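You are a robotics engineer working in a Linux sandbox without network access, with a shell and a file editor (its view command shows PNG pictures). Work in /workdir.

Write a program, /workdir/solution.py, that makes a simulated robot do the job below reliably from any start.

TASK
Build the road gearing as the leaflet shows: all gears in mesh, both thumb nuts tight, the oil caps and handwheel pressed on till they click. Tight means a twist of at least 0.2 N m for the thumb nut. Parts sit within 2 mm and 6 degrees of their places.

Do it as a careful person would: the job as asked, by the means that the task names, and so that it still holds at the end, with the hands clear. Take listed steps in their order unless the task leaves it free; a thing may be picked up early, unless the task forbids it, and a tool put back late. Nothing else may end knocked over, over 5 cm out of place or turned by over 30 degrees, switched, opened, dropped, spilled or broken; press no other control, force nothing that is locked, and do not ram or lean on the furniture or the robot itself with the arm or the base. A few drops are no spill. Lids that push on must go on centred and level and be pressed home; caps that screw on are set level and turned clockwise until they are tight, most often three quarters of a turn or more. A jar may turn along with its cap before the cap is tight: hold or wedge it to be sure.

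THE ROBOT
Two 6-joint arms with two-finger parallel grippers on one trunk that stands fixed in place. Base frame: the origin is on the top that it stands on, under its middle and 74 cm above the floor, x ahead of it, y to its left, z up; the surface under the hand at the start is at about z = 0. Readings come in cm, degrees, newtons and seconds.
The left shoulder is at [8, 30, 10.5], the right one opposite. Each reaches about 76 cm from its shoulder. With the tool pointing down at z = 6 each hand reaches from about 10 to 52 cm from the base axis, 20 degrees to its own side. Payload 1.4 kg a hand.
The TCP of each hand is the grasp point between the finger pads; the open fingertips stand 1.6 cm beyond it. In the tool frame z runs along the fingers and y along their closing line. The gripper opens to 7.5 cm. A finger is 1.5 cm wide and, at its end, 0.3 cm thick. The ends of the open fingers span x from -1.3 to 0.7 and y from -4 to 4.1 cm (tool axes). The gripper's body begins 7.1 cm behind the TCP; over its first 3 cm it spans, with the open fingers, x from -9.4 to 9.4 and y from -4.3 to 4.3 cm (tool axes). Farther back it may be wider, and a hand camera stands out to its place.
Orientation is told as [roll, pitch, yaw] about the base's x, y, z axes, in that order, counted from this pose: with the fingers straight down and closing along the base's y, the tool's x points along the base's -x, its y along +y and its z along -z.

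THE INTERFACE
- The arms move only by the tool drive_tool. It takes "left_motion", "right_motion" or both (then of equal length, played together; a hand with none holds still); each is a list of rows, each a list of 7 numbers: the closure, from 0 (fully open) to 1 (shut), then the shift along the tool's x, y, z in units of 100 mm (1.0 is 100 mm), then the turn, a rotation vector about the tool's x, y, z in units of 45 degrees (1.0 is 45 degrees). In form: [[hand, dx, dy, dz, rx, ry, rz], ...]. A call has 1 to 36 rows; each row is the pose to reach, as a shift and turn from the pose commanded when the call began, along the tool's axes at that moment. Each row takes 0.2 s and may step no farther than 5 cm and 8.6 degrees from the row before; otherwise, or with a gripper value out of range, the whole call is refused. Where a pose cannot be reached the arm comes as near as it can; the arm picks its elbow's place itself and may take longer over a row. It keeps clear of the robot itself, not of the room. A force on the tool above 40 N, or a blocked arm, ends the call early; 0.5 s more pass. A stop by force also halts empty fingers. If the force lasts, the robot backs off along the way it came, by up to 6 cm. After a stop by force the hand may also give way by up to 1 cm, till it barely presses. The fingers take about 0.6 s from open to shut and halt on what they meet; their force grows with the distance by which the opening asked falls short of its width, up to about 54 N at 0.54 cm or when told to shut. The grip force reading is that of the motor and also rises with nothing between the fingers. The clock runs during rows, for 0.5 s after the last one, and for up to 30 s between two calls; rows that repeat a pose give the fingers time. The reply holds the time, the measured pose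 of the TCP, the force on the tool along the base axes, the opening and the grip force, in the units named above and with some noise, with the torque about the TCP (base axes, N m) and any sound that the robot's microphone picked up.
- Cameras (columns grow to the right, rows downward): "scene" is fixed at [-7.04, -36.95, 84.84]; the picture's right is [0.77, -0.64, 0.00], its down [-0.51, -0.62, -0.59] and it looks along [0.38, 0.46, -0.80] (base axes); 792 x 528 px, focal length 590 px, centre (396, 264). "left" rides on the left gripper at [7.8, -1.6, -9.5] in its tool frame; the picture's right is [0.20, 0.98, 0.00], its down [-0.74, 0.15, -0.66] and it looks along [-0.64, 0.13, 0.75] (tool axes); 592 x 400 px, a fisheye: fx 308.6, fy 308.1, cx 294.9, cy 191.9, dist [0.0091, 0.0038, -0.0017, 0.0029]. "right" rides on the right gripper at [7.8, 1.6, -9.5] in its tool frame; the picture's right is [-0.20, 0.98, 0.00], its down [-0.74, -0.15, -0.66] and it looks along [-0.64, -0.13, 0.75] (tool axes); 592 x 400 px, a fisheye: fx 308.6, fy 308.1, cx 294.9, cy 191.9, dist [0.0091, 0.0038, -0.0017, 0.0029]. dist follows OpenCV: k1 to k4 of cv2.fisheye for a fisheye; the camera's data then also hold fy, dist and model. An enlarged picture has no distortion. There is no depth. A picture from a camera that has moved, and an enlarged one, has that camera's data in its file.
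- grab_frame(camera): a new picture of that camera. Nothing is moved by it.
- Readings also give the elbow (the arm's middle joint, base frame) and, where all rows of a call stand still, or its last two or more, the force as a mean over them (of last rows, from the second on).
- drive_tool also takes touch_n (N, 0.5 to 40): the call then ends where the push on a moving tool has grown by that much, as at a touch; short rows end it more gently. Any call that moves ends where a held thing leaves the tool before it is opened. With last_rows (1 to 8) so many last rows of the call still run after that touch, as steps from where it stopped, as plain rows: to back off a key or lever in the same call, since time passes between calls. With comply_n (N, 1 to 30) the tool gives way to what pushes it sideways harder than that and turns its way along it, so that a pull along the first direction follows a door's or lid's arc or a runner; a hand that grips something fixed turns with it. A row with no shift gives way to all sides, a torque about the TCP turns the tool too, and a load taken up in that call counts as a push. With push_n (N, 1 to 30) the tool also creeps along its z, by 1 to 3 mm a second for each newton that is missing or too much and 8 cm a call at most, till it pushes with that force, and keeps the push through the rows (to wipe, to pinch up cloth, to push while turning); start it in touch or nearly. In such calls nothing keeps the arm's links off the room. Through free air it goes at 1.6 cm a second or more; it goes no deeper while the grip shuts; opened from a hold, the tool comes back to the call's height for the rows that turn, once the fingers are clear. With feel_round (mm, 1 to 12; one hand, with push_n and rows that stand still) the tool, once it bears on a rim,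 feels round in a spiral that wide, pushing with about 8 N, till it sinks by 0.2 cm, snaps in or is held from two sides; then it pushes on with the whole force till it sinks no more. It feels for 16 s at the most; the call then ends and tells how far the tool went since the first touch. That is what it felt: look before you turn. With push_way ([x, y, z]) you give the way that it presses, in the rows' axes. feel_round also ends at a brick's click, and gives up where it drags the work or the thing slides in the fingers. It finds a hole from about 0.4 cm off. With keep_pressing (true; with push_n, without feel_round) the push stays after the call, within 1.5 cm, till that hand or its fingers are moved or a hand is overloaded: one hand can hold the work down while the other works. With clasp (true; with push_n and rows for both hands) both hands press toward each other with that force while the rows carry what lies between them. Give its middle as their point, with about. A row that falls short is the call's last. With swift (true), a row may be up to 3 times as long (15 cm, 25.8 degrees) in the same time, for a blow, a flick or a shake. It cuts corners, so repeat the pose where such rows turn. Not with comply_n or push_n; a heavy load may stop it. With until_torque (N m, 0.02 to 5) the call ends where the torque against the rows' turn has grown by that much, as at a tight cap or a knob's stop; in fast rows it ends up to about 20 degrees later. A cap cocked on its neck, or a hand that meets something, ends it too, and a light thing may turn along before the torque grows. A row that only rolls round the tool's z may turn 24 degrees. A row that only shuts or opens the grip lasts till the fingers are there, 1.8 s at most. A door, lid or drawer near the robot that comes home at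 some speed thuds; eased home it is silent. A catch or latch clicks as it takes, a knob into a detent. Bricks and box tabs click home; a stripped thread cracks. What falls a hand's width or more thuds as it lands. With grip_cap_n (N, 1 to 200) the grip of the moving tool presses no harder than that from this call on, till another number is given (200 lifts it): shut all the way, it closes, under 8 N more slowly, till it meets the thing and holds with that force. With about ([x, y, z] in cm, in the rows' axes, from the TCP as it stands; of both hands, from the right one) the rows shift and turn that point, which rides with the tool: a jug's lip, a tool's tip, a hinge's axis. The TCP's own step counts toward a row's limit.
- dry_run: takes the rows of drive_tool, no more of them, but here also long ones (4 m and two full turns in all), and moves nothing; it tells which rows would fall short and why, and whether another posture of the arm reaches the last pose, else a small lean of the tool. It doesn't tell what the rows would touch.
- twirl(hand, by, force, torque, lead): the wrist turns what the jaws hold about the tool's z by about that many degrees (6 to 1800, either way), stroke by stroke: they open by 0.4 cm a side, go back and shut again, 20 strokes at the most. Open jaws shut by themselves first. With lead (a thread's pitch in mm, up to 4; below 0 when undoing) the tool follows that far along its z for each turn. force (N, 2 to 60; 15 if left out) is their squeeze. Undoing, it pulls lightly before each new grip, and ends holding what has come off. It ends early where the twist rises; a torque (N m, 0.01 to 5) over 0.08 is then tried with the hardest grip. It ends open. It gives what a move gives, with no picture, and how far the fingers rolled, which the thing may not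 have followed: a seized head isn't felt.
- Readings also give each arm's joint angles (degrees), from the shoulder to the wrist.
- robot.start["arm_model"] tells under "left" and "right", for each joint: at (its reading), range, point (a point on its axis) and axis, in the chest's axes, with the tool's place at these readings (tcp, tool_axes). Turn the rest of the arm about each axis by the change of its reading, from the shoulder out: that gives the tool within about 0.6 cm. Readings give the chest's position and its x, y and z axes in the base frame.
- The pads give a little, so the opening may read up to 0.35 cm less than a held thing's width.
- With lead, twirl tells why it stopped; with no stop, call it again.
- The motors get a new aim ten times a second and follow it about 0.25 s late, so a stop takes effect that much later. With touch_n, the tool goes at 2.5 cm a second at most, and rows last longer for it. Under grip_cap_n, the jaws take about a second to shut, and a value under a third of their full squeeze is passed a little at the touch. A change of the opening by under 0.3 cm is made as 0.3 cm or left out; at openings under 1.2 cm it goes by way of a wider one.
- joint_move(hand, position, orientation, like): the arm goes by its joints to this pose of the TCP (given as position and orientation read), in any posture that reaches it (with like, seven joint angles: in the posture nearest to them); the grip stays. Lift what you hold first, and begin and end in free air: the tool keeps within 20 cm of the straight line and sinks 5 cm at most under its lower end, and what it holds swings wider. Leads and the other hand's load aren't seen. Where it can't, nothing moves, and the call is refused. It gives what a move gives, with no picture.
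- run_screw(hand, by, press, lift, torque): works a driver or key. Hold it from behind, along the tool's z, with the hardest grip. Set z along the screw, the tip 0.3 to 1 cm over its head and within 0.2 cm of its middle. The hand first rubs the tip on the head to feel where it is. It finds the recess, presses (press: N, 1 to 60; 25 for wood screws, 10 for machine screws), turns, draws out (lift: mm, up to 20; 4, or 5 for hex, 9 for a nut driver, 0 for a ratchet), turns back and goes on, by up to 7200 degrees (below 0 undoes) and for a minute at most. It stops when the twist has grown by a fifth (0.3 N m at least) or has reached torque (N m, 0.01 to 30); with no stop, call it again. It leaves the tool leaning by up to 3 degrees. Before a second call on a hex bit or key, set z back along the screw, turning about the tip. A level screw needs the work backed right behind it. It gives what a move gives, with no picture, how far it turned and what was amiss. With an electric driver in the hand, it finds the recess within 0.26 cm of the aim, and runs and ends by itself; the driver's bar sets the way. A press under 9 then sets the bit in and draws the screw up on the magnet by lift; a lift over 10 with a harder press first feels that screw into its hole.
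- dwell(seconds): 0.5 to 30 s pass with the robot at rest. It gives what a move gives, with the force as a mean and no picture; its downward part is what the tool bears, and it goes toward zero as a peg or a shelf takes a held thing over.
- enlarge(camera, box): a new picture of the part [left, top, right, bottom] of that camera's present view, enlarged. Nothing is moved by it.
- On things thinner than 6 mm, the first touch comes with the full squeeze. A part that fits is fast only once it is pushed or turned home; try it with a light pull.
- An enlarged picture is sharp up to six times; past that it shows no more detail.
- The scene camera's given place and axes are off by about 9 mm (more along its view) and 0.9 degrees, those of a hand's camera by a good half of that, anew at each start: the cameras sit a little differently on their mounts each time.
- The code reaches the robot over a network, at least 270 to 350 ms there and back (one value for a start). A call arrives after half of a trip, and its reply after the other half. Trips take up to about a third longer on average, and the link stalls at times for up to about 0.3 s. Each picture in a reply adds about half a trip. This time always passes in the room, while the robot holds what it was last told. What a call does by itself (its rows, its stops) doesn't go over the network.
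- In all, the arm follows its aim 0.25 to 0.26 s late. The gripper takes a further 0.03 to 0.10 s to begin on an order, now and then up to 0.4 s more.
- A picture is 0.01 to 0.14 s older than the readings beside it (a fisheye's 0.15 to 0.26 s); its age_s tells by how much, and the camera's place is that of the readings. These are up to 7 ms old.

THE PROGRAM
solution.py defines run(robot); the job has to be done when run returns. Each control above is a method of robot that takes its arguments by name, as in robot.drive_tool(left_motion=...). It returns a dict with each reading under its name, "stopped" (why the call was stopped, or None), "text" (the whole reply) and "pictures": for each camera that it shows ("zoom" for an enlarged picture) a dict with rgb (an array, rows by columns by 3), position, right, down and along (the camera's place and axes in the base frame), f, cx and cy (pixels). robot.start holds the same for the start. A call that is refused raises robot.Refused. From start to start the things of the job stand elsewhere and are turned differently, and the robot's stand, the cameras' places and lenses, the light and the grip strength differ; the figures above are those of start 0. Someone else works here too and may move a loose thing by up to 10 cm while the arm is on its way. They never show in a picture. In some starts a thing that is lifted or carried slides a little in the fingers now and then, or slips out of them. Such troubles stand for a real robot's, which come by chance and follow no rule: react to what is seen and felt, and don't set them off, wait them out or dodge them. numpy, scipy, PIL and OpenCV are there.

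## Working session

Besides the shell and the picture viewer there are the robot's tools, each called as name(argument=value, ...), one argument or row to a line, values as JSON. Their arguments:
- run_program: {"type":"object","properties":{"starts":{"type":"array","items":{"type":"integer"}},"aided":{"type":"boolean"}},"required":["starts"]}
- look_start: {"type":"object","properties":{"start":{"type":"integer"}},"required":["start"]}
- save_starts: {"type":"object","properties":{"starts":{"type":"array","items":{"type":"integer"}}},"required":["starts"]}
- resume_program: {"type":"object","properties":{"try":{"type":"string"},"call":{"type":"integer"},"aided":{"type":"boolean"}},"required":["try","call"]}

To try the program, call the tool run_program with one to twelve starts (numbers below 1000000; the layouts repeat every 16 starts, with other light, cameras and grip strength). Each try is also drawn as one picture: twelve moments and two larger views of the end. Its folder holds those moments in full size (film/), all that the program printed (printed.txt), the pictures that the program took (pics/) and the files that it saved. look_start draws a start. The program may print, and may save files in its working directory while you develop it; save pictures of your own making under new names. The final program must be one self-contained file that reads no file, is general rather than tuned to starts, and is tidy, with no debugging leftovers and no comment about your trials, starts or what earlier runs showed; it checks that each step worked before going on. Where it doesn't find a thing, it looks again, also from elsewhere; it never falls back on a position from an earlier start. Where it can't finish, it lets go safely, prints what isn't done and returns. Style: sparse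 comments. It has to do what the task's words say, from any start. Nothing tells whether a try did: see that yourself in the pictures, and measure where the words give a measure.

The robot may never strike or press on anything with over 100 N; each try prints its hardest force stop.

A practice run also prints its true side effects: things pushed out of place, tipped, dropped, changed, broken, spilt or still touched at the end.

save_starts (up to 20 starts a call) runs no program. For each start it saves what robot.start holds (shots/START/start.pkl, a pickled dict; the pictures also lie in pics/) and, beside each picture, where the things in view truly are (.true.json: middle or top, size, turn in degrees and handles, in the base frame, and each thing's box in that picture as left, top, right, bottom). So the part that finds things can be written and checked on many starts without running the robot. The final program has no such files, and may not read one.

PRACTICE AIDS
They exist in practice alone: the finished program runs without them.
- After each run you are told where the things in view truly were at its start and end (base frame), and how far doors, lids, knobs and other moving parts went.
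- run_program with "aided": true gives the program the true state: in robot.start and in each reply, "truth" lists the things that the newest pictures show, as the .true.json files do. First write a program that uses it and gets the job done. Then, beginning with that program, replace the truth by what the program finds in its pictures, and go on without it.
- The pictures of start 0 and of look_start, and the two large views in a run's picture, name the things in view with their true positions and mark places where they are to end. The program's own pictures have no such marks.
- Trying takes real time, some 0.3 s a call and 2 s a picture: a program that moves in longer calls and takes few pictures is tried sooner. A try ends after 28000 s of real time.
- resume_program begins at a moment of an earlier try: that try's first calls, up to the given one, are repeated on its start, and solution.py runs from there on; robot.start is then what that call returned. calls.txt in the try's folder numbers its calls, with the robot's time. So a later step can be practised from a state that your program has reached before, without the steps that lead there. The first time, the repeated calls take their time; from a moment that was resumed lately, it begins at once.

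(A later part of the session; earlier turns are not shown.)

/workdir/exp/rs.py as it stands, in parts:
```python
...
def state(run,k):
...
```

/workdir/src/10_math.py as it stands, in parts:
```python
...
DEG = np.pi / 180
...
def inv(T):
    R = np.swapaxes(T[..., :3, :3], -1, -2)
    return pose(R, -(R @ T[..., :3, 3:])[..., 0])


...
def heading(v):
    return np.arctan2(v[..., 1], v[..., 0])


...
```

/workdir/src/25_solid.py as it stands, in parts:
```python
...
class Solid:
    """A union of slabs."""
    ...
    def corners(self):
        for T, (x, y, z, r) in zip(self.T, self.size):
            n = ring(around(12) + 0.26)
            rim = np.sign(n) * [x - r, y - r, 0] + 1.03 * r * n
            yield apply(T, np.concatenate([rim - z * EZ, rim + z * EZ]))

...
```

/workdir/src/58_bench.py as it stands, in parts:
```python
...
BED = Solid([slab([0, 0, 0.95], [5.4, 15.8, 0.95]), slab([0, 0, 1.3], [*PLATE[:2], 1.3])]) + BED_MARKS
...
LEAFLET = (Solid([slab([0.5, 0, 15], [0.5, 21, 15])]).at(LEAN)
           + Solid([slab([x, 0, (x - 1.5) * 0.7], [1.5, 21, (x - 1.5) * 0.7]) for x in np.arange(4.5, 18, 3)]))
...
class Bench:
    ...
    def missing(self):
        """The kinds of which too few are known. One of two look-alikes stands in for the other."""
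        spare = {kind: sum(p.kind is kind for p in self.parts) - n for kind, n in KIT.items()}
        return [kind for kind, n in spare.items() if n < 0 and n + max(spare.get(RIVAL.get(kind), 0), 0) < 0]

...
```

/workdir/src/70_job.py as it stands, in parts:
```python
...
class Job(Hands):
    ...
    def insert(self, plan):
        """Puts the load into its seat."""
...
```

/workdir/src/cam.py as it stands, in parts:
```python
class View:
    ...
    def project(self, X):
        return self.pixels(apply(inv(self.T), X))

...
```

```bash
cd /workdir && cat exp/rs.py; cat exp/devlib.py; ls runs | tail -12; ls runs/028_start220 | head -40; cat lt
```

```text
# offline restore of a checkpoint
from dev import *
import dev
class R0:
    Refused=RuntimeError
def state(run,k):
    g=vars(dev)
    class Up(pickle.Unpickler):
        def persistent_load(self, p):
            if p == 'cells': m = np.arange(-256, 257) * .25; return np.stack([*np.meshgrid(m, m), np.zeros((513, 513))], -1)
            if p[:4] == 'img:': return np.zeros((*map(int, p.split(':')[1:]), 3), np.float32)
            return R0 if p == 'robot' else KINDS_BY_NAME[p[5:]] if p[:5] == 'kind:' else g[p[4:]]
    job=Up(open(f'/workdir/runs/{run}/state_{k}.pkl','rb')).load()
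    for a in job.arms: a.__dict__.setdefault('caution', CAUTION)
    [job.__dict__.setdefault(k, v) for k, v in dict(refuted=[], homes={}, combed={}, charted=None).items()]
    return job
def setup(job,d):
    """put the job in the state of log entry d, give the view"""
    v=view_of(d); job.parts=[Part(KINDS_BY_NAME[n],T,seat=s or None) for n,T,s in d['parts']]
    if 'h' in d:
        arm=v.arm=job.arms[d['h']=='right']
        for a in job.arms: a.load=None
        arm.reply=dict(arm.reply); arm.reply[arm.name+'_finger_gap']=d['gap']; arm.hold=d['hold']
        if d['load']: 
            c=[p for p in job.parts if p.kind.name==d['load'] and not p.seat]; arm.load=c[0] if c else None
    return v
import pickle, time, os, traceback, signal, threading
BORN, LAST, LIMIT = time.time(), [time.time()], [4500]
class Overdue(BaseException): pass
def watchdog(*a):
    if time.time() - LAST[0] > 400 or time.time() - BORN > LIMIT[0]:
        log('WATCHDOG', ''.join(traceback.format_stack(a[1])[-8:])); save(); os._exit(3)
def guard():
    try: signal.signal(signal.SIGALRM, watchdog); signal.setitimer(signal.ITIMER_REAL, 10, 10)
    except ValueError:
        import sys; me = threading.get_ident()
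        def loop():
            while True: time.sleep(10); watchdog(0, sys._current_frames()[me])
        threading.Thread(target=loop, daemon=True).start()
LOG, JOB = [], [None]
def log(*a):
    if a[0] == 'TROUBLE': a = (*a, [f'{f.name}:{f.lineno}' for f in traceback.extract_tb(a[1].__traceback__)][1:])
    with open('log.txt', 'a') as f: print(*[(np.round(np.asarray(x, float), 2) + 0).tolist() if isinstance(x, (np.ndarray, float, np.floating)) or isinstance(x, list) and x and isinstance(x[0], float) else x for x in a], file=f)
def note(tag, v, kind=None, fit=None):
    if tag in ('identify',): return
    job = JOB[0]; arm = v.arm; d = dict(tag=tag, f=v.f, c=v.c, k=v.k, T=v.T, read=v.read, q=getattr(v, 'q', None), kind=kind and kind.name, fit=fit and fit.T, score=fit and fit.score, call=job and job.robot.n)
    same = next((e for e in LOG[-8:] if e.get('id') == id(v) and e['sum'] == float(v.img[::9, ::9].sum())), None)
    d.update(id=id(v), sum=float(v.img[::9, ::9].sum()), rgb=same['rgb'] if same else cv2.imencode('.jpg', v.img.astype(np.uint8), [1, 95, cv2.IMWRITE_JPEG_SAMPLING_FACTOR, cv2.IMWRITE_JPEG_SAMPLING_FACTOR_444])[1])
    if arm: d.update(h=arm.name, gap=arm.gap, tool=arm.T, mount=arm.mount(), lens=arm.lens, hold=arm.hold, load=arm.load and arm.load.kind.name)
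    if job: d.update(parts=[(p.kind.name, p.T, bool(p.seat)) for p in job.parts])
    LOG.append(d)
    if tag != 'guess': log('   #%d' % (len(LOG) - 1), tag)
def save():
    pickle.dump(LOG, open('log.pkl', 'wb'))
class Counted:
    def __init__(self, robot, n=0): guard(); self.r, self.n, self.start, self.Refused, self.t, self.last = robot, n, robot.start, robot.Refused, 0, None
    def __getattr__(self, name):
        f = getattr(self.r, name)
        def call(**k):
            self.n += 1; LAST[0] = time.time(); out = f(**k); LAST[0] = time.time(); self.t = out.get('t', self.t); self.last = out
            if out.get('heard'): log('   HEARD', out['heard'], 'call', self.n)
            return out
        return call
KINDS_BY_NAME = {k.name: k for k in KIT}
class Pk(pickle.Pickler):
    def persistent_id(self, o):
        if isinstance(o, Counted): return 'robot'
        if isinstance(o, (Turned, Bridge)): return 'kind:' + o.name
        if isinstance(o, type) and globals().get(o.__name__) is o: return 'cls:' + o.__name__
        if isinstance(o, np.ndarray) and o.ndim == 3 and o.size > 500000: return 'cells' if o.dtype == float else 'img:%d:%d' % o.shape[:2]
def checkpoint(job, name):
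    job.charted = None
    for a in job.arms: a.reply = {k: v for k, v in a.reply.items() if k != 'pictures'}
    job.calls = job.robot.n
    Pk(open(f'state_{name}.pkl', 'wb')).dump(job); log('CHECKPOINT', name, 'call', job.robot.n, 't', job.robot.t, 'real', round(time.time() - BORN))
def restore(robot, path):
    class Up(pickle.Unpickler):
        def persistent_load(self, p):
            if p == 'cells': m = np.arange(-256, 257) * .25; return np.stack([*np.meshgrid(m, m), np.zeros((513, 513))], -1)
            if p[:4] == 'img:': return np.zeros((*map(int, p.split(':')[1:]), 3), np.float32)
            return robot if p == 'robot' else KINDS_BY_NAME[p[5:]] if p[:5] == 'kind:' else globals()[p[4:]]
    job = Up(open(path, 'rb')).load()
    for a in job.arms: a.__dict__.setdefault('caution', CAUTION)
    [job.__dict__.setdefault(k, v) for k, v in dict(refuted=[], homes={}, combed={}, charted=None).items()]; job.__dict__.setdefault('block', np.eye(4))
    return job
025_start14
025_start15
026_start14
027_start14
028_start210
028_start212
028_start213
028_start216
028_start217
028_start220
028_start221
028_start222
calls.txt
film
film.png
log.pkl
log.txt
pics
printed.txt
solution.py
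start.pkl
state_0.pkl
state_1.pkl
state_10.pkl
state_11.pkl
state_12.pkl
state_13.pkl
state_14.pkl
state_15.pkl
state_16.pkl
state_17.pkl
state_2.pkl
state_3.pkl
state_4.pkl
state_5.pkl
state_6.pkl
state_7.pkl
state_8.pkl
state_9.pkl
state_end.pkl
#!/bin/bash
# ./lt RUN FROM_CHECKPOINT NLINES [width] : condensed log without tracebacks
cd /workdir; awk -v k="CHECKPOINT $2 " 'index($0,k)==1{p=1} p' runs/$1/log.txt | awk '/^FAILED/{exit} 1' | grep -vE "^ +(bed|sight|guess|found|bridge|aslant)|(sight|hunt|explore)$" | sed -E "s/ +\['[a-z_]+:[0-9]+'.*//; s/stopped in row/row/; s/; the commanded pose.* \[/ [/" | cut -c1-${4:-130} | head -$3
```

```bash
cd /workdir && grep -n -i "stop\|TROUBLE\|FAILED" runs/028_start220/log.txt | cut -c1-200 | head -50; grep -n -i "force" runs/028_start220/calls.txt | head -20 | cut -c1-250
```

```text
483:  stopped: stopped in row 7 (left hand): the force on the tool changed by as much as was asked; the commanded pose now lies on the row's line, as far along as th [0.9, -0.7, 2.0]
485:  stopped: stopped in row 5 (left hand): the force on the tool changed by as much as was asked; the commanded pose now lies on the row's line, as far along as th [-1.5, 1.1, -0.8]
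487:  stopped: stopped in row 6 (left hand): the force on the tool changed by as much as was asked; the commanded pose now lies on the row's line, as far along as th [0.6, -0.9, -0.6]
489:  stopped: stopped in row 4 (left hand): the force on the tool changed by as much as was asked; the commanded pose now lies on the row's line, as far along as th [-0.1, -0.5, -1.3]
491:  stopped: stopped in row 5 (left hand): the force on the tool changed by as much as was asked; the commanded pose now lies on the row's line, as far along as th [0.0, 1.1, -1.6]
493:  stopped: stopped in row 6 (left hand): the force on the tool changed by as much as was asked; the commanded pose now lies on the row's line, as far along as th [0.1, 1.6, -0.6]
495:  stopped: stopped in row 5 (left hand): the force on the tool changed by as much as was asked; the commanded pose now lies on the row's line, as far along as th [1.2, -1.6, -2.3]
497:  stopped: stopped in row 6 (left hand): the force on the tool changed by as much as was asked; the commanded pose now lies on the row's line, as far along as th [0.3, 0.9, -1.5]
499:  stopped: stopped in row 7 (left hand): the force on the tool changed by as much as was asked; the commanded pose now lies on the row's line, as far along as th [-0.8, 1.0, -2.0]
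543:  stopped: stopped in row 13 (left hand): the torque grew by the amount asked; the commanded pose is now the measured one [0.4, -0.7, 0.7]
571:  stopped: stopped in row 6 (right hand): the force on the tool changed by as much as was asked; the commanded pose now lies on the row's line, as far along as t [1.2, 0.1, -0.7]
585:  stopped: stopped in row 6 (right hand): the force on the tool changed by as much as was asked; the commanded pose now lies on the row's line, as far along as t [0.5, 0.4, -0.1]
607:  stopped: stopped in row 14 (right hand): the torque grew by the amount asked; the commanded pose is now the measured one [0.1, 2.0, 1.8]
723:  stopped: stopped in row 6 (right hand): the force on the tool changed by as much as was asked; the commanded pose now lies on the row's line, as far along as t [0.2, -0.6, 0.5]
933:TROUBLE the oil cap is not to be found  ['advance:2505']
1039:  stopped: stopped in row 11 (left hand): the force on the tool passed its limit at 40 N (the readings are from after the stop); the commanded pose is now the me [-1.0, -0.3, -0.5]
1040:  stopped: stopped in row 6 (left hand): the force on the tool passed its limit at 40 N (the readings are from after the stop); the commanded pose is now the mea [-0.7, -0.2, -0.6]
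1203:TROUBLE the oil cap is not to be found  ['advance:2505']
1307:  stopped: stopped in row 8 (left hand): the arm was blocked (hand on something outside); the commanded pose is now the measured one [-0.5, -1.1, 1.0]
1327:  stopped: stopped in row 5 (left hand): the force on the tool passed its limit at 68 N (the readings are from after the stop); the commanded pose is now the mea [-1.0, 2.9, -0.7]
1355:TROUBLE the oil cap is not to be found  ['advance:2505']
1456:  stopped: stopped in row 26 (left hand): the force on the tool passed its limit at 54 N (the readings are from after the stop); the commanded pose is now the me [-1.9, 0.6, -0.8]
1468:  stopped: stopped in row 23 (left hand): the force on the tool passed its limit at 40 N (the readings are from after the stop); the commanded pose is now the me [-0.6, -0.7, 0.4]
1470:TROUBLE the oil cap is not to be found  ['advance:2505']
1471:FAILED Traceback (most recent call last):
1476:    raise Trouble(f'the {kind.name} is not to be found')
1477:<run_path>.Trouble: the oil cap is not to be found
1489:    raise Trouble(str(why)) from why
1490:<run_path>.Trouble: the oil cap is not to be found
```

```bash
cd /workdir && awk '/^CHECKPOINT 0 /{exit} 1' runs/028_start220/log.txt | grep -vE "^ +(bed|sight|guess)" | cut -c1-130 | head -70; echo ......; ./lt 028_start220 17 90 150
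```

```text
station [0.99, 0.61]
block 183.12 [7.54, -25.38] 0.01 0.75 shown 1.0
   #0 block
   #1 calibrate
   #2 calibrate
   #3 calibrate
   #4 calibrate
   #5 calibrate
   #6 calibrate
   #7 calibrate
calibrated left 7 True [-0.22, 0.21, -0.55, -0.93, -0.36, 0.65] [0.05, -0.06, -0.97] [-0.08, 1.44, -0.13]
   #8 calibrate
   #9 calibrate
   #10 calibrate
   #11 calibrate
   #12 calibrate
   #13 calibrate
   #14 calibrate
calibrated right 7 True [-0.53, -0.08, -0.41, 1.22, -0.98, -2.83] [-0.2, -0.13, 0.28] [0.14, 1.42, -0.32]
  found bearing bridge [15.41, -4.18, 0.47] 1.08
  found None [15.62, -4.12, 0.0] 0.55
rest 34.5 [10.91, 0.32] 0.0
  found oil cap [7.03, -13.13, 0.85] 0.88
  found None [7.38, -13.12, 0.0] 0.55
  found double gear [-18.05, 4.23, 1.5] 1.04
  found None [-18.12, 4.38, 0.0] 0.55
  found short spacer [6.19, 19.3, 0.5] 0.88
  found None [6.38, 19.62, 0.0] 0.55
  found thumb nut [-15.04, -15.7, 0.69] 1.21
  found None [-15.0, -15.75, 0.0] 0.55
  found final drive gear [16.15, 18.29, 1.1] 0.99
  found None [16.38, 18.62, 0.0] 0.55
  found double gear [-5.41, 24.49, 1.54] 1.0
  found None [-5.38, 24.75, 0.0] 0.55
  found handwheel [14.36, -23.46, 2.91] 0.96
  found None [15.5, -23.62, 0.0] 0.55
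  found tall spacer [9.91, 29.05, 1.0] 0.98
  found None [10.25, 29.75, 0.0] 0.55
  found short spacer [24.25, -26.01, 0.5] 0.59
  found None [24.75, -26.25, 0.0] 0.55
  found oil cap [14.91, -34.79, 0.85] 0.74
  found None [15.25, -35.0, 0.0] 0.55
  found thumb nut [28.24, -25.55, 0.72] 1.18
  found None [28.75, -25.62, 0.0] 0.55
  found pinion shaft [8.79, -38.12, 4.07] 0.94
  found None [9.62, -38.62, 0.0] 0.55
sweep [-19.5, 35.25, 0.0] ['oil cap']
   #64 explore
  found None [-5.62, -2.38, 0.0] 0.55
  found None [-7.62, 11.25, 0.0] 0.55
  found None [19.38, -25.88, 0.0] 0.55
  found None [30.25, -19.5, 0.0] 0.55
  found thumb nut [25.43, -23.61, 0.75] 0.68
  found None [26.5, -25.0, 0.0] 0.55
  found None [24.25, -28.38, 0.0] 0.55
sweep [-24.5, -27.0, 0.0] ['oil cap']
   #83 explore
  found None [-11.62, 34.5, 0.0] 0.55
  found None [7.25, -42.5, 0.0] 0.55
  found None [-15.12, -58.25, 0.0] 0.55
sweep [-12.5, -47.5, 0.0] ['oil cap']
   #87 explore
  found None [18.25, -55.75, 0.0] 0.55
sweep [33.0, 26.25, 0.0] ['oil cap']
   #88 explore
sweep [-15.0, 25.75, 0.0] ['oil cap']
   #89 explore
  found None [21.5, 35.38, 0.0] 0.55
  found None [-24.0, 35.5, 0.0] 0.55
sweep [-24.0, -64.0, 0.0] ['oil cap']
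......
CHECKPOINT 17 call 845 t 1740.1 real 1462
EXAMINE oil cap [0.0, 0.0, 9.2] nothing 0.38
EXAMINE oil cap [0.0, -10.0, 9.2] nothing 0.47
EXAMINE oil cap [0.0, 10.0, 11.61] nothing 0.13
sweep [-19.5, 35.25, 0.0] ['oil cap']
EXAMINE oil cap [-18.58, -14.05, 0.5] nothing 0.16
sweep [-24.5, -27.0, 0.0] ['oil cap']
sweep [-11.75, -49.0, 0.0] ['oil cap']
sweep [33.0, 26.25, 0.0] ['oil cap']
EXAMINE oil cap [32.4, 24.67, 10.89] nothing 0.09
sweep [-24.75, -51.5, 0.0] ['oil cap']
sweep [-25.5, 24.0, 0.0] ['oil cap']
sweep [-25.75, -3.5, 0.0] ['oil cap']
EXAMINE oil cap [-4.52, -20.4, 2.5] nothing 0.01
sweep [32.25, -63.25, 0.0] ['oil cap']
sweep [27.0, -23.5, 0.0] ['oil cap']
sweep [-26.75, 41.5, 0.0] ['oil cap']
sweep [33.5, 26.0, 0.0] ['oil cap']
sweep [-24.0, -45.25, 0.0] ['oil cap']
sweep [33.5, 26.0, 0.0] ['oil cap']
sweep [-24.0, -45.25, 0.0] ['oil cap']
TROUBLE the oil cap is not to be found
EXAMINE oil cap [31.0, -20.12, 0.51] nothing 0.2
sweep [-19.5, 35.25, 0.0] ['oil cap']
sweep [-24.5, -27.0, 0.0] ['oil cap']
EXAMINE oil cap [-7.32, -61.7, 0.49] nothing 0.27
sweep [-11.75, -49.25, 0.0] ['oil cap']
sweep [33.75, -20.25, 0.0] ['oil cap']
EXAMINE oil cap [10.45, -10.32, 1.74] nothing 0.1
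sweep [33.0, 26.25, 0.0] ['oil cap']
  stopped: row 11 (left hand): the force on the tool passed its limit at 40 N (the readings are from after the stop) [-1.0, -0.3, -0.5]
  stopped: row 6 (left hand): the force on the tool passed its limit at 40 N (the readings are from after the stop) [-0.7, -0.2, -0.6]
EXAMINE oil cap [21.06, 12.56, 0.51] nothing 0.12
EXAMINE oil cap [30.49, 28.61, 0.51] nothing 0.21
EXAMINE oil cap [34.78, 28.24, 0.51] nothing 0.08
sweep [-25.5, 24.0, 0.0] ['oil cap']
EXAMINE oil cap [-4.21, 13.93, 3.55] nothing 0.11
sweep [1.5, -63.75, 0.0] ['oil cap']
sweep [-21.0, -64.0, 0.0] ['oil cap']
EXAMINE oil cap [-2.31, -29.49, 2.49] nothing 0.05
sweep [-25.75, -3.5, 0.0] ['oil cap']
EXAMINE oil cap [19.39, -8.16, 0.5] nothing 0.07
sweep [27.0, -21.25, 0.0] ['oil cap']
sweep [35.75, -59.25, 0.0] ['oil cap']
sweep [33.75, 26.5, 0.0] ['oil cap']
sweep [35.0, -19.0, 0.0] ['oil cap']
sweep [-25.0, 24.25, 0.0] ['oil cap']
TROUBLE the oil cap is not to be found
sweep [17.0, 4.25, 0.0] ['oil cap']
EXAMINE oil cap [8.76, 5.38, 0.5] nothing 0.02
EXAMINE oil cap [-11.2, 8.45, 0.5] nothing 0.02
sweep [10.0, 17.5, 0.0] ['oil cap']
sweep [7.75, 6.0, 0.0] ['oil cap']
   HEARD pop call 1145
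EXAMINE oil cap [17.97, 2.53, 0.6] nothing 0.08
sweep [11.5, 38.0, 0.0] ['oil cap']
EXAMINE oil cap [-0.94, 13.68, 10.46] nothing 0.16
sweep [-24.5, -27.0, 0.0] ['oil cap']
sweep [5.0, 27.5, 0.0] ['oil cap']
sweep [23.0, 25.25, 0.0] ['oil cap']
  stopped: row 8 (left hand): the arm was blocked (hand on something outside) [-0.5, -1.1, 1.0]
sweep [-11.75, -49.0, 0.0] ['oil cap']
  stopped: row 5 (left hand): the force on the tool passed its limit at 68 N (the readings are from after the stop) [-1.0, 2.9, -0.7]
EXAMINE oil cap [2.93, -24.91, 2.56] nothing 0.05
sweep [21.0, 34.0, 0.0] ['oil cap']
sweep [34.0, 27.25, 0.0] ['oil cap']
sweep [-11.25, -58.0, 0.0] ['oil cap']
sweep [-25.5, 24.5, 0.0] ['oil cap']
sweep [-24.25, -50.0, 0.0] ['oil cap']
sweep [33.5, -63.25, 0.0] ['oil cap']
TROUBLE the oil cap is not to be found
sweep [8.25, 31.0, 0.0] ['oil cap']
sweep [-19.5, 35.25, 0.0] ['oil cap']
EXAMINE oil cap [-3.9, 1.69, 3.09] nothing 0.4
EXAMINE oil cap [-2.01, 7.01, 3.44] nothing 0.44
EXAMINE oil cap [-1.79, 7.29, 7.79] nothing 0.29
sweep [-24.5, -27.0, 0.0] ['oil cap']
sweep [-12.0, -49.25, 0.0] ['oil cap']
sweep [17.0, 25.25, 0.0] ['oil cap']
sweep [4.75, 40.75, 0.0] ['oil cap']
sweep [-14.75, 23.5, 0.0] ['oil cap']
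EXAMINE oil cap [-22.95, 35.93, 0.59] nothing -0.14
sweep [-24.25, -51.5, 0.0] ['oil cap']
sweep [11.75, 42.0, 0.0] ['oil cap']
  stopped: row 26 (left hand): the force on the tool passed its limit at 54 N (the readings are from after the stop) [-1.9, 0.6, -0.8]
sweep [-27.0, 29.25, 0.0] ['oil cap']
sweep [27.0, -23.5, 0.0] ['oil cap']
sweep [-24.25, -44.25, 0.0] ['oil cap']
sweep [36.5, -58.25, 0.0] ['oil cap']
sweep [12.0, 42.0, 0.0] ['oil cap']
```

```bash
cd /workdir && cat > exp/l1.py <<'EOF'
import sys; sys.path.insert(0,'exp')
from rs import *
import glob
for r in sorted(glob.glob('runs/028_*')+glob.glob('runs/025_*')+glob.glob('runs/023_*')):
    r=r.split('/')[1]
    try: job=state(r,0)
    except Exception as e: print(r,e); continue
    f=job.furniture
    print(r, len(f.slabs), len(job.parts), [k.name for k in job.missing()])
EOF
./py exp/l1.py; sed -n 1,96p src/25_solid.py
```

```text
023_start10 23 18 []
023_start3 23 19 []
023_start6 23 18 ['oil cap']
023_start7 23 18 []
025_start1 23 18 []
025_start11 23 18 []
025_start14 23 18 ['oil cap']
025_start15 23 18 ['oil cap']
028_start210 23 18 ['oil cap']
028_start212 23 19 []
028_start213 23 18 []
028_start216 23 19 ['thumb nut']
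028_start217 23 18 []
028_start220 23 20 ['oil cap']
028_start221 23 19 []
028_start222 23 19 ['oil cap']
# ---------------------------------------------------------------- solids

def slab(middle, half, corner=0.0):
    """An upright box with rounded corners, as a row of a Solid."""
    return pose(p=middle), np.array([*half, corner], float)


def drum(radius, low, high, x=0.0, y=0.0):
    return slab([x, y, (low + high) / 2], [radius, radius, (high - low) / 2], radius)


class Solid:
    """A union of slabs."""

    def __init__(self, slabs):
        self.slabs = list(slabs)
        self.T = np.array([s[0] for s in self.slabs]).reshape(-1, 4, 4)
        self.size = np.array([s[1] for s in self.slabs]).reshape(-1, 4)

    def __add__(self, other):
        return Solid(self.slabs + other.slabs)

    def at(self, T):
        return Solid(zip(T @ self.T, self.size))

    def widened(self, by):
        return Solid(zip(self.T, np.maximum(self.size + by * np.array([1, 1, 0, 1]), 0)))

    def corners(self):
        for T, (x, y, z, r) in zip(self.T, self.size):
            n = ring(around(12) + 0.26)
            rim = np.sign(n) * [x - r, y - r, 0] + 1.03 * r * n
            yield apply(T, np.concatenate([rim - z * EZ, rim + z * EZ]))

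    def distance(self, X, far=6.0):
        """Signed distance of the points X, up to far."""
        P = np.asarray(X, np.float32).reshape(-1, 3).T.copy()
        out = np.full(P.shape[1], far, np.float32)
        reach = (np.abs(self.T[:, :3, :3]) @ self.size[:, :3, None])[..., 0] + far
        low, high = self.T[:, :3, 3] - reach, self.T[:, :3, 3] + reach
        for k in np.flatnonzero((low < P.max(1, initial=-1e6)).all(1) & (high > P.min(1, initial=1e6)).all(1)):
            near = np.flatnonzero((P[2] < high[k, 2]) & (P[1] > low[k, 1]) & (P[1] < high[k, 1])
                                  & (P[0] > low[k, 0]) & (P[0] < high[k, 0]))
            T, (x, y, z, r) = self.T[k].astype(np.float32), self.size[k].astype(np.float32)
            a, b, c = np.abs(T[:3, :3].T @ (P[:, near] - T[:3, 3:]))
            out[near] = np.minimum(out[near], corner_distance(corner_distance(a - x + r, b - y + r) - r, c - z))
        return out.reshape(np.shape(X)[:-1])


def corner_distance(a, b):
    return np.sqrt(np.maximum(a, 0) ** 2 + np.maximum(b, 0) ** 2) + np.minimum(np.maximum(a, b), 0)


# ---------------------------------------------------------------- the hand, in the tool frame

FULL_GAP, TIP, FRONT = 7.5, 1.6, 0.63


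def finger_back(z):
    return np.interp(z, [-5.4, -4.8, -3.7, -2, 0, TIP], [-9.6, -7.5, -5.6, -3.7, -1.9, -0.55])


def finger_thickness(z):
    return np.interp(z, [-4.8, -3.5, -1.18, 1.5], [2.25, 1.75, 0.772, 0.29])


def in_fingers(X, gap, margin):
    x, y, z = X[..., 0], np.abs(X[..., 1]) - gap / 2, X[..., 2]
    return ((z < TIP + margin) & (x < FRONT + margin) & (x > finger_back(z) - margin)
            & ((y > -margin) | (z < -6.3)) & (y < finger_thickness(z) + margin))


def hand_hulls(gap):
    """Convex pieces that cover what the hand's camera sees of the hand."""
    for side in (-1, 1):
        for levels in ((TIP, -1.2), (-1.2, -3.7), (-3.7, -5.4, -6.6)):
            yield np.array([[x, side * (gap / 2 + t), z] for z in levels
                            for x in (FRONT, finger_back(z)) for t in (0, finger_thickness(z))])
    yield grid([-9.6, 1.0], np.linspace(-6.5, 6.5, 5), [-6.3, -9.0])


def hand_balls(gap):
    """Rows of x, y, z and radius that fill the fingers, the gripper's body and the camera."""
    balls = []
    for z in (1.45, 1.0, 0.5, 0.0, -0.6, -1.3, -2.1, -3.0, -4.0, -5.0, -6.0):
        r = finger_thickness(z) / 2
        a, b = finger_back(z + 0.7 * r) + r, FRONT - r
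        xs = np.linspace(a, b, int((b - a) / max(0.45, 1.4 * r)) + 2)
        balls.append(grid(xs, [-gap / 2 - r, gap / 2 + r], [z], [r]))
    balls.append(grid(np.linspace(-8.4, -0.6, 5), np.linspace(-3.2, 3.2, 4), [-7.9], [1.4]))
    balls.append(grid([-4.4], [0], [-11.5, -14, -17], [3.6]))
    balls.append(grid([1, 3, 5], [0], [-11.5], [1.6]))
    balls.append(grid([8.3], [-1.3, 1.3], [-10.2], [2.0]))
    return np.concatenate(balls)
```

```bash
cd /workdir && cat > exp/l1.py <<'EOF'
import sys; sys.path.insert(0,'exp')
from rs import *
import glob, json, os
from PIL import Image
ims=[]
for r in sorted(glob.glob('runs/028_*')):
    r=r.split('/')[1]
    job=state(r,0)
    f=job.furniture
    nb=len(BED.slabs)
    L=Solid(f.slabs[nb:nb+len(LEAFLET.slabs)])
    T=L.T[0]@inv(LEAFLET.T[0]); Tb=inv(job.arms[0].station)@T
    print(r, T[:3,3].round(1), round(heading(T[:3,0])/DEG), 'base', Tb[:3,3].round(1))
    p=sorted(glob.glob(f'runs/{r}/pics/*scene.png'))[1]
    im=cv2.imread(p)
    for X in L.corners():
        uv=job.scene.project(X)
        cv2.polylines(im,[cv2.convexHull(uv.round().astype(np.int32))],True,(0,0,255),1)
    ims.append(cv2.resize(im,(594,396),interpolation=cv2.INTER_AREA))
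cv2.imwrite('v/a.png',np.vstack([np.hstack(ims[k:k+3]+[np.zeros_like(ims[0])]*(3-len(ims[k:k+3]))) for k in range(0,len(ims),3)]))
EOF
./py exp/l1.py; ls runs/028_start220/pics | head -8
```

```text
028_start210 [24.5  0.9  0. ] 0 base [49.8 10.   0. ]
028_start212 [24.4  0.6  0. ] 0 base [51.4  2.   0. ]
028_start213 [24.9  0.3  0. ] -1 base [50.9  4.9  0. ]
028_start216 [24.7  0.9  0. ] 0 base [51.3 11.6  0. ]
028_start217 [24.7  0.4  0. ] 1 base [49.8  0.3  0. ]
028_start220 [25.6  3.4  0. ] 1 base [51.6 13.9  0. ]
028_start221 [25.5  1.3  0. ] 3 base [50.7 10.3  0. ]
028_start222 [24.7  2.7  0. ] 0 base [50.2  2.   0. ]
000_left.json
000_left.png
000_right.json
000_right.png
000_scene.json
000_scene.png
006_scene.json
006_scene.png
```

View /workdir/v/a.png

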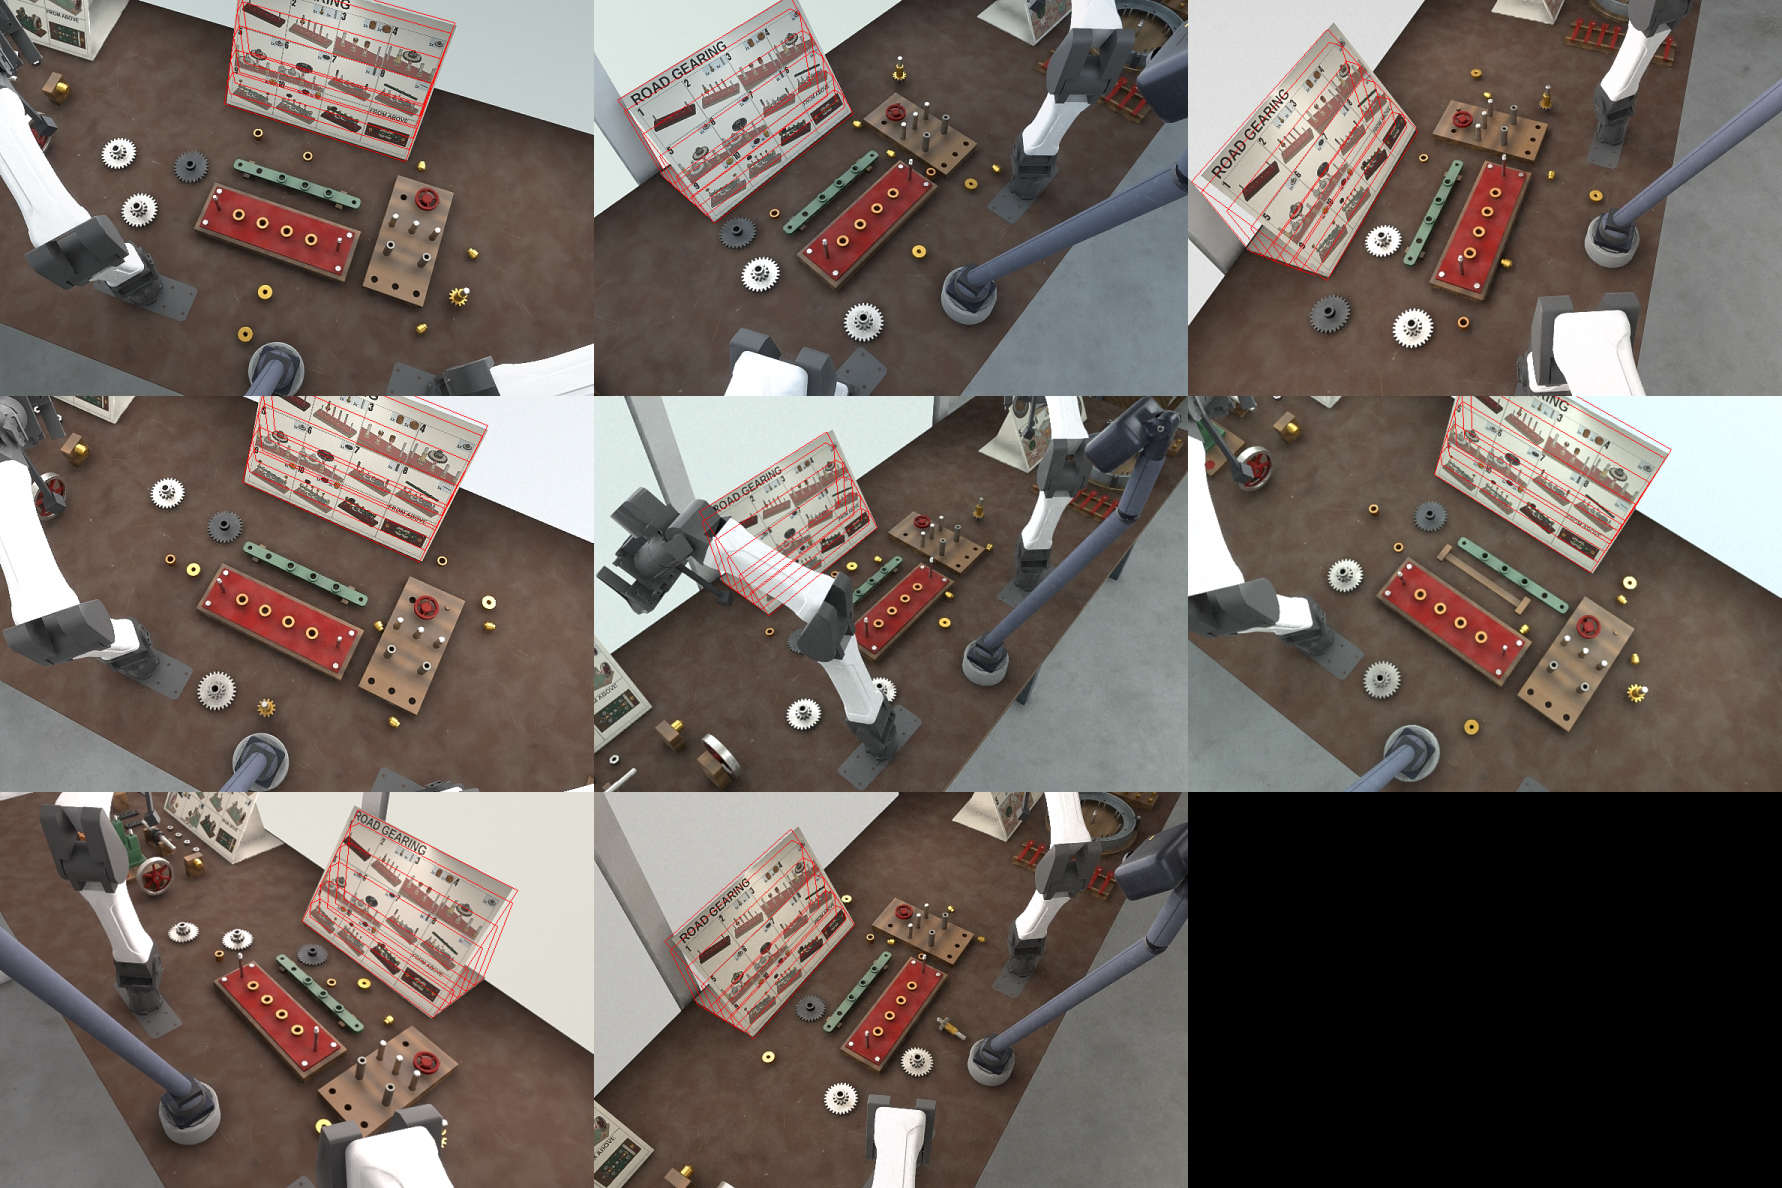

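```bash
cd /workdir && sed -n '1025,1046p;1296,1330p;1450,1470p' runs/028_start220/log.txt | grep -vE "^ +(bed|guess|found)" | cut -c1-150; head -3 runs/028_start220/calls.txt | cut -c1-200; sed -n '1143,1148p' runs/028_start220/calls.txt | cut -c1-200; grep -n "HEARD" runs/028_start220/log.txt
```

```text
  stopped: stopped in row 11 (left hand): the force on the tool passed its limit at 40 N (the readings are from after the stop); the commanded pose is
  stopped: stopped in row 6 (left hand): the force on the tool passed its limit at 40 N (the readings are from after the stop); the commanded pose is 
  bridge 20 0.91
  sight [0.04, 0.05, -0.01] [0.08, -0.11, -0.25]
   #391 sight
  bridge 0 0.0
   #511 hunt
   #512 hunt
EXAMINE oil cap [-0.94, 13.68, 10.46] nothing 0.16
sweep [-24.5, -27.0, 0.0] ['oil cap']
   #513 explore
sweep [5.0, 27.5, 0.0] ['oil cap']
   #514 explore
sweep [23.0, 25.25, 0.0] ['oil cap']
  stopped: stopped in row 8 (left hand): the arm was blocked (hand on something outside); the commanded pose is now the measured one [-0.5, -1.1, 1.0]
   #515 explore
sweep [-11.75, -49.0, 0.0] ['oil cap']
   #519 explore
  bridge 0 0.0
  sight [0.0, 0.0, 0.0] [0.0, 0.0, 0.0]
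   #526 sight
  stopped: stopped in row 5 (left hand): the force on the tool passed its limit at 68 N (the readings are from after the stop); the commanded pose is 
  bridge 0 0.0
  sight [0.0, 0.0, 0.0] [0.0, 0.0, 0.0]
   #575 hunt
   #576 hunt
EXAMINE oil cap [-22.95, 35.93, 0.59] nothing -0.14
sweep [-24.25, -51.5, 0.0] ['oil cap']
   #577 explore
sweep [11.75, 42.0, 0.0] ['oil cap']
  stopped: stopped in row 26 (left hand): the force on the tool passed its limit at 54 N (the readings are from after the stop); the commanded pose is
   #578 explore
sweep [-27.0, 29.25, 0.0] ['oil cap']
   #579 explore
sweep [27.0, -23.5, 0.0] ['oil cap']
   #580 explore
sweep [-24.25, -44.25, 0.0] ['oil cap']
   #581 explore
sweep [36.5, -58.25, 0.0] ['oil cap']
   #582 explore
sweep [12.0, 42.0, 0.0] ['oil cap']
  stopped: stopped in row 23 (left hand): the force on the tool passed its limit at 40 N (the readings are from after the stop); the commanded pose is
   #583 explore
TROUBLE the oil cap is not to be found  ['advance:2505']
1 3.9 s drive_tool
2 7.9 s drive_tool
3 9.2 s drive_tool
1143 2454.3 s enlarge
1144 2454.8 s enlarge
1145 2457.6 s drive_tool
1146 2457.9 s grab_frame
1147 2458.4 s enlarge
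1148 2461.5 s drive_tool
654:   HEARD snap call 716
707:   HEARD snap call 769
773:   HEARD snap call 840
1255:   HEARD pop call 1145
```

View /workdir/runs/028_start220/film.png

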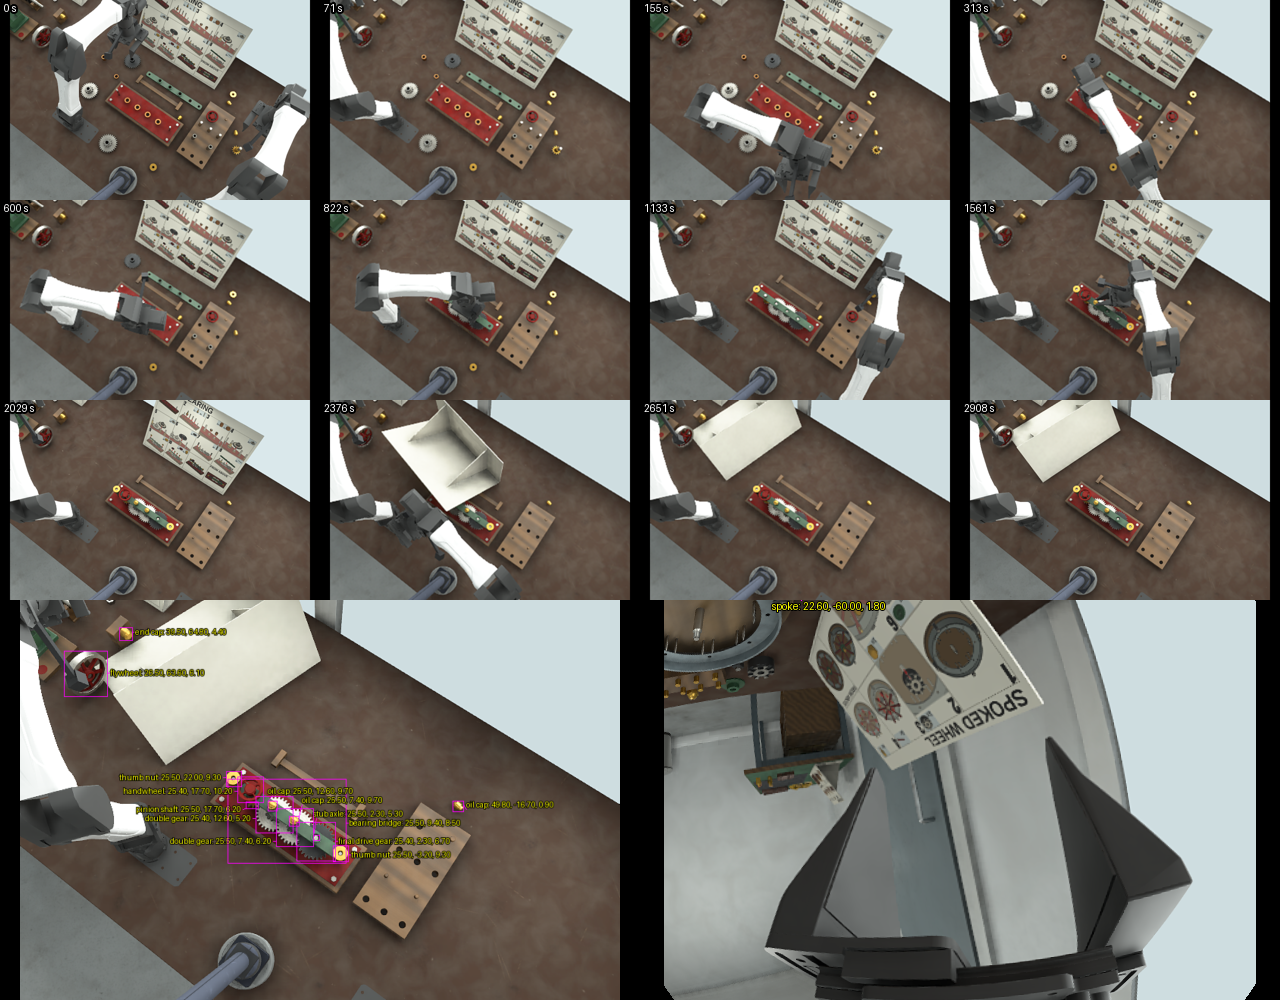

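```bash
cd /workdir && cat src/55_plan.py
```

```text
# ---------------------------------------------------------------- planning

PAD = np.array([0.02, 0.0, 1.0])
SPINS = pose(spin(EZ, around(24)))
FINGER_GUARD = np.array([[-0.6, 0, 0, 0.8], [-3.4, 0.6, -2.8, 0.9], [0.1, 0.5, -2.6, 0.9], [-5.2, 0.9, -5.3, 1.5], [0, 1.4, -5.6, 1.2],
                         [-8.7, 1.9, -6.3, 0.6]])
BODY_GUARD = np.array([[-7.7, 3.1, -7.8, 1], [-0.9, 2.7, -7.8, 1.4], [-7.4, 0.7, -8.3, 2.5], [-4.4, 0.5, -8.4, 3.3], [-5, 0, -16.6, 3]])
LENS_GUARD = np.array([[9.3, 1.4, -11.4, 0.5], [8.5, 2.3, -11.2, 0.9]])
FOOT_GUARD = np.array([0.85, 7.75, 4.8])
PAST_MAST = 102 * DEG


@dataclass(eq=False)
class Part:
    kind: object
    T: np.ndarray
    seat: object = None
    sure: bool = False
    tumbled: bool = False
    moves: int = 0

    @property
    def centre(self):
        return apply(self.T, self.kind.middle)


@dataclass(eq=False)
class Seat:
    """A part's place: its foot begins to engage at the height entry and comes to rest at z."""
    kind: object
    y: float
    z: float
    entry: float
    part: Part = None
    done: bool = False
    presses: int = 0

    @property
    def T(self):
        return pose(p=[0, self.y, self.z])


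@dataclass
class Grasps:
    """Tool poses in a part's frame, with the width held, a cost and the pitch in degrees for each."""
    G: np.ndarray
    width: np.ndarray
    cost: np.ndarray
    pitch: np.ndarray


@functools.cache
def grasps_of(kind):
    rows = []
    if kind is BRIDGE:
        for y, yaw, pitch, back in itertools.product((0.5, 3.0, -2.0), (90, -90), range(-30, 31, 6), (-0.5, -0.1, 0.3, 0.5)):
            R = tool_pose([0, 0, 0], yaw * DEG, pitch * DEG)[:3, :3]
            rows.append((pose(R, [0, y, 0.45] - R @ (PAD + back * EZ)), 2.4, abs(y - 0.5) / 2 + 2 * back + 1, pitch))
    else:
        for (k, z), pitch, back in itertools.product(enumerate(kind.grips), np.arange(-90, 91, 6), (0, 0.22, 0.42)):
            R = tool_pose([0, 0, 0], 0, pitch * DEG)[:3, :3]
            rows.append((pose(R, z * EZ - R @ (PAD + back * EZ)), kind.width(z), 0.7 * k + 2 * back, pitch))
    fits = [(kind.solid.distance(apply(G, balls(w + 0.7)[:, :3])) - balls(w + 0.7)[:, 3]).min() > 0.12 for G, w, *_ in rows]
    return Grasps(*(np.array(column) for column in zip(*itertools.compress(rows, fits))))


@functools.cache
def sized_balls(gap):
    return hand_balls(gap)


def balls(gap):
    return sized_balls(round(float(gap), 1))


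def to_segment(P, a, b):
    a, b = np.asarray(a, float)[..., None, :], np.asarray(b, float)[..., None, :]
    t = np.clip(((P - a) * (b - a)).sum(-1) / ((b - a) ** 2).sum(-1), 0, 1)
    return norm(P - a - t[..., None] * (b - a))


def to_box(P, half):
    return norm(np.maximum(np.abs(P) - half, 0))


def self_room(arm, q, gap):
    """How far the joint readings q keep the hand beyond the margin that the robot keeps to its own body."""
    half = np.concatenate([FINGER_GUARD + [0, gap / 2, 0, 0], BODY_GUARD])
    hand = np.concatenate([half, half * [1, -1, 1, 1], LENS_GUARD * [1, np.sign(arm.lens[1, 3]), 1, 1]])
    root, r, rooms = arm.root[:3, 3], np.append(hand[:, 3], np.full(9, 4.7)), []
    for Q, allowance in ((q, 0.0), (q + arm.error[:6], 0.5)):
        limbs, P = limb_points(Q), apply(joints_to_pose(Q), hand[:, :3])
        own = np.min([to_box(P + root[2] * EZ, FOOT_GUARD) - 3.2, to_box(P @ spin(EZ, Q[:, 0]) - EX, [0.6, 3.8, 0.6]) - 2.3,
                      to_segment(P, (SHOULDER + 0.4) * ring(Q[:, 0]), limbs[:, 2]) - 4.4], 0)
        P = np.concatenate([P, limbs[:, 2:]], 1) + root
        other = P - root * [1, -1, 0]
        rest = np.min([to_box(other, FOOT_GUARD) - 3.2, corner_distance(norm(other[..., :2]) - 4.1, np.abs(other[..., 2] - root[2]) - 0.6) - 2.3,
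                       corner_distance(norm(P[..., :2]) - 5.1, P[..., 2] - 5.6),
                       to_segment(P, [0.3, 0, 8.7], [-17, 0, 70]) - 3.4], 0)
        rooms += [d.min(1) + allowance for d in (own - hand[:, 3], rest - r, norm(P[:, -9:, :2]) - 8.6)]
    return np.min(rooms, 0) - arm.caution


def room(arm, q, solid, gap, laden=False):
    """Spare room of the arm (and its load) at joint readings q; more is asked far from the pads."""
    hand = balls(gap)
    if laden and arm.load:
        hand = np.concatenate([hand, np.pad(apply(arm.hold, arm.load.kind.skin), ((0, 0), (0, 1)))])
    need = hand[:, 3] + 0.08 + 0.07 * norm(hand[:, :3] - PAD) * (hand[:, 3] > 0)
    spare = (solid.distance(apply(arm.forward(q), hand[:, :3]), 8.5) - need).min(1)
    limbs = apply(arm.base(), limb_points(q + arm.error[:6]))
    return np.minimum(spare, solid.distance(limbs, 9.0).min(1) - 5.5)


def stand_solid(arm):
    """The arm's column, its foot plate and the mast."""
    x, y, z = arm.root[:3, 3]
    mast = Solid([drum(5.4, 0, 4), drum(4.6, 4, 10), rod(np.array([1, 0, 5.0]), np.array([-16, 0, 70.0]), 2.8, 0), slab([-12, 0, 68], [4, 6, 4])])
    return (Solid([drum(4.6, -z, 2), slab([0, 0, 0.2 - z], [3.9, 10.2, 0.2])]) + mast.at(pose(p=[-x, -y, -z]))).at(arm.base())


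def rod(a, b, radius, beyond):
    return pose(aligning(EZ, unit(b - a)), (a + b) / 2), np.array([radius, radius, norm(b - a) / 2 + beyond, radius])


def arm_solid(arm, q=None):
    q = arm.q if q is None else q
    true = q + arm.error[:6]
    limbs, bend = limb_points(true), true[1] + true[2]
    crook = limbs[2] + 6 * (np.sin(bend) * EZ - np.cos(bend) * ring(true[0]))
    shoulder, crook, elbow, wrist, hand, motor = apply(arm.base(), [SHOULDER * ring(true[0]), crook, *limbs[[2, 7, 9, 10]]])
    return (Solid([rod(shoulder, elbow, 4.6, 3), rod(elbow, crook, 5.8, 3.8), rod(crook, wrist, 5, 3.5), rod(wrist, hand, 5, 3),
                   rod(hand, motor, 3.8, 3.2)])
            + Solid([slab([-4.4, 0, -11.5], [5.6, 5.5, 7]), slab([-2.2, 0, -1.5], [3.2, 4.6, 3.2]),
                     slab([5, 0, -11], [5.5, 3.5, 3])]).at(arm.forward(q)))


def reach_costs(arm, poses, solid, gaps, lifts, give=0.0):
    """For each tool pose, a cost (inf if it can't be) of standing there and at the given lifts above it."""
    cost, solid = np.zeros(len(poses)), solid + arm.beside
    for level, lift in enumerate(lifts):
        alive = np.flatnonzero(cost < np.inf)
        q = arm.inverse(pose(p=np.multiply.outer(np.broadcast_to(lift, len(poses))[alive], EZ)) @ poses[alive])
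        slack = arm.slack(q)
        slack[q[:, 0] * np.sign(arm.root[1, 3]) < -PAST_MAST] = 0
        for bad in arm.shunned:
            slack[np.abs(q - bad).max(1) < 9 * DEG] = 0
        stretch = np.clip(1 - q[:, 2] / (70 * DEG), 0, 1)
        cost[alive] += np.where(slack > 3.5 * DEG, np.clip(1 - slack / (14 * DEG), 0, 1) * 0.8 + 0.5 * stretch, np.inf)
        alive, q = alive[slack > 3.5 * DEG], q[slack > 3.5 * DEG]
        for gap in np.unique(gaps[alive]):
            pick = gaps[alive] == gap
            own, spare = self_room(arm, q[pick], gap) + 2 * give, room(arm, q[pick], solid, gap)
            cost[alive[pick]] += np.where((own > 0) & (spare > 0), np.clip(1 - own / 3, 0, 1) * 1.5
                                          + np.clip(1 - spare / (0.8 if level else 0.4), 0, 1), np.inf)
    return cost


def find_route(arm, goal, solid, margin=1.3):
    """Joint readings to pass on a clear way to goal, or None. Near its ends the way may be as narrow as they are."""
    ends, gap = np.array([arm.q, goal]), max(arm.gap, arm.opening)
    at_ends, own_at_ends, corners = room(arm, ends, solid, gap, True), self_room(arm, ends, gap), [[0, 0, 1.6], [8, 0, -10], [-9, 0, -8]]

    def clear(Q, ease):
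        P = apply(arm.forward(Q), corners)
        away = np.stack([norm(P - end).max(1) for end in apply(arm.forward(ends), corners)], 1)
        need = np.minimum((at_ends - 0.15 + 0.2 * ease * away).min(1), margin * ease ** 0.5)
        own = np.minimum((own_at_ends - 0.3 + 0.15 * ease * away).min(1), 2.0 * ease ** 0.5)
        return (self_room(arm, Q, gap) > own) & (room(arm, Q, solid, gap, True) > need)

    T, rng = arm.forward(ends), np.random.default_rng(0)
    lifted = [arm.inverse(S) for d in (3, 7) for S in (shifted(T, d * EZ), T @ pose(p=-d * EZ))]
    stops = [Q - angle * DEG * np.eye(6)[1] for Q in [ends] + lifted for angle in ((10, 22, 36) if Q is ends else (0, 16))]
    share, spread = rng.uniform(-0.3, 1.3, (500, 1)).clip(0, 1), rng.uniform(0.3, 1.3, (500, 1))
    strewn = ends[0] + share * (goal - ends[0]) + spread * rng.normal([0, -14, -8, 0, 0, 0], [14, 14, 14, 25, 22, 25], (500, 6)) * DEG
    for count, ease in ((0, 1.0), (200, 1.0), (500, 0.25)):
        nodes = np.concatenate(stops + [strewn[:count]])
        nodes = nodes[arm.slack(nodes) > DEG]
        nodes = np.concatenate([ends, nodes[clear(nodes, ease)]])
        lengths, passed = (np.abs(nodes[:, None] - nodes) * [1.5, 2, 1.5, 1, 1, 1]).max(2) + 0.1, set()
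        for _ in range(400):
            before, route = dijkstra(lengths, indices=1, return_predecessors=True)[1], [0]
            while before[route[-1]] >= 0:
                route.append(before[route[-1]])
            if len(route) == 1:
                break
            for a, b in zip(route, route[1:]):
                path = joint_path(nodes[[a, b]], 2 * DEG)[1:]
                if (a, b) not in passed and not (clear(path[::4], ease).all() and clear(path, ease).all()):
                    lengths[a, b] = lengths[b, a] = np.inf
                    break
                passed.add((a, b))
            else:
                return list(nodes[route[1:]])
    return None
```

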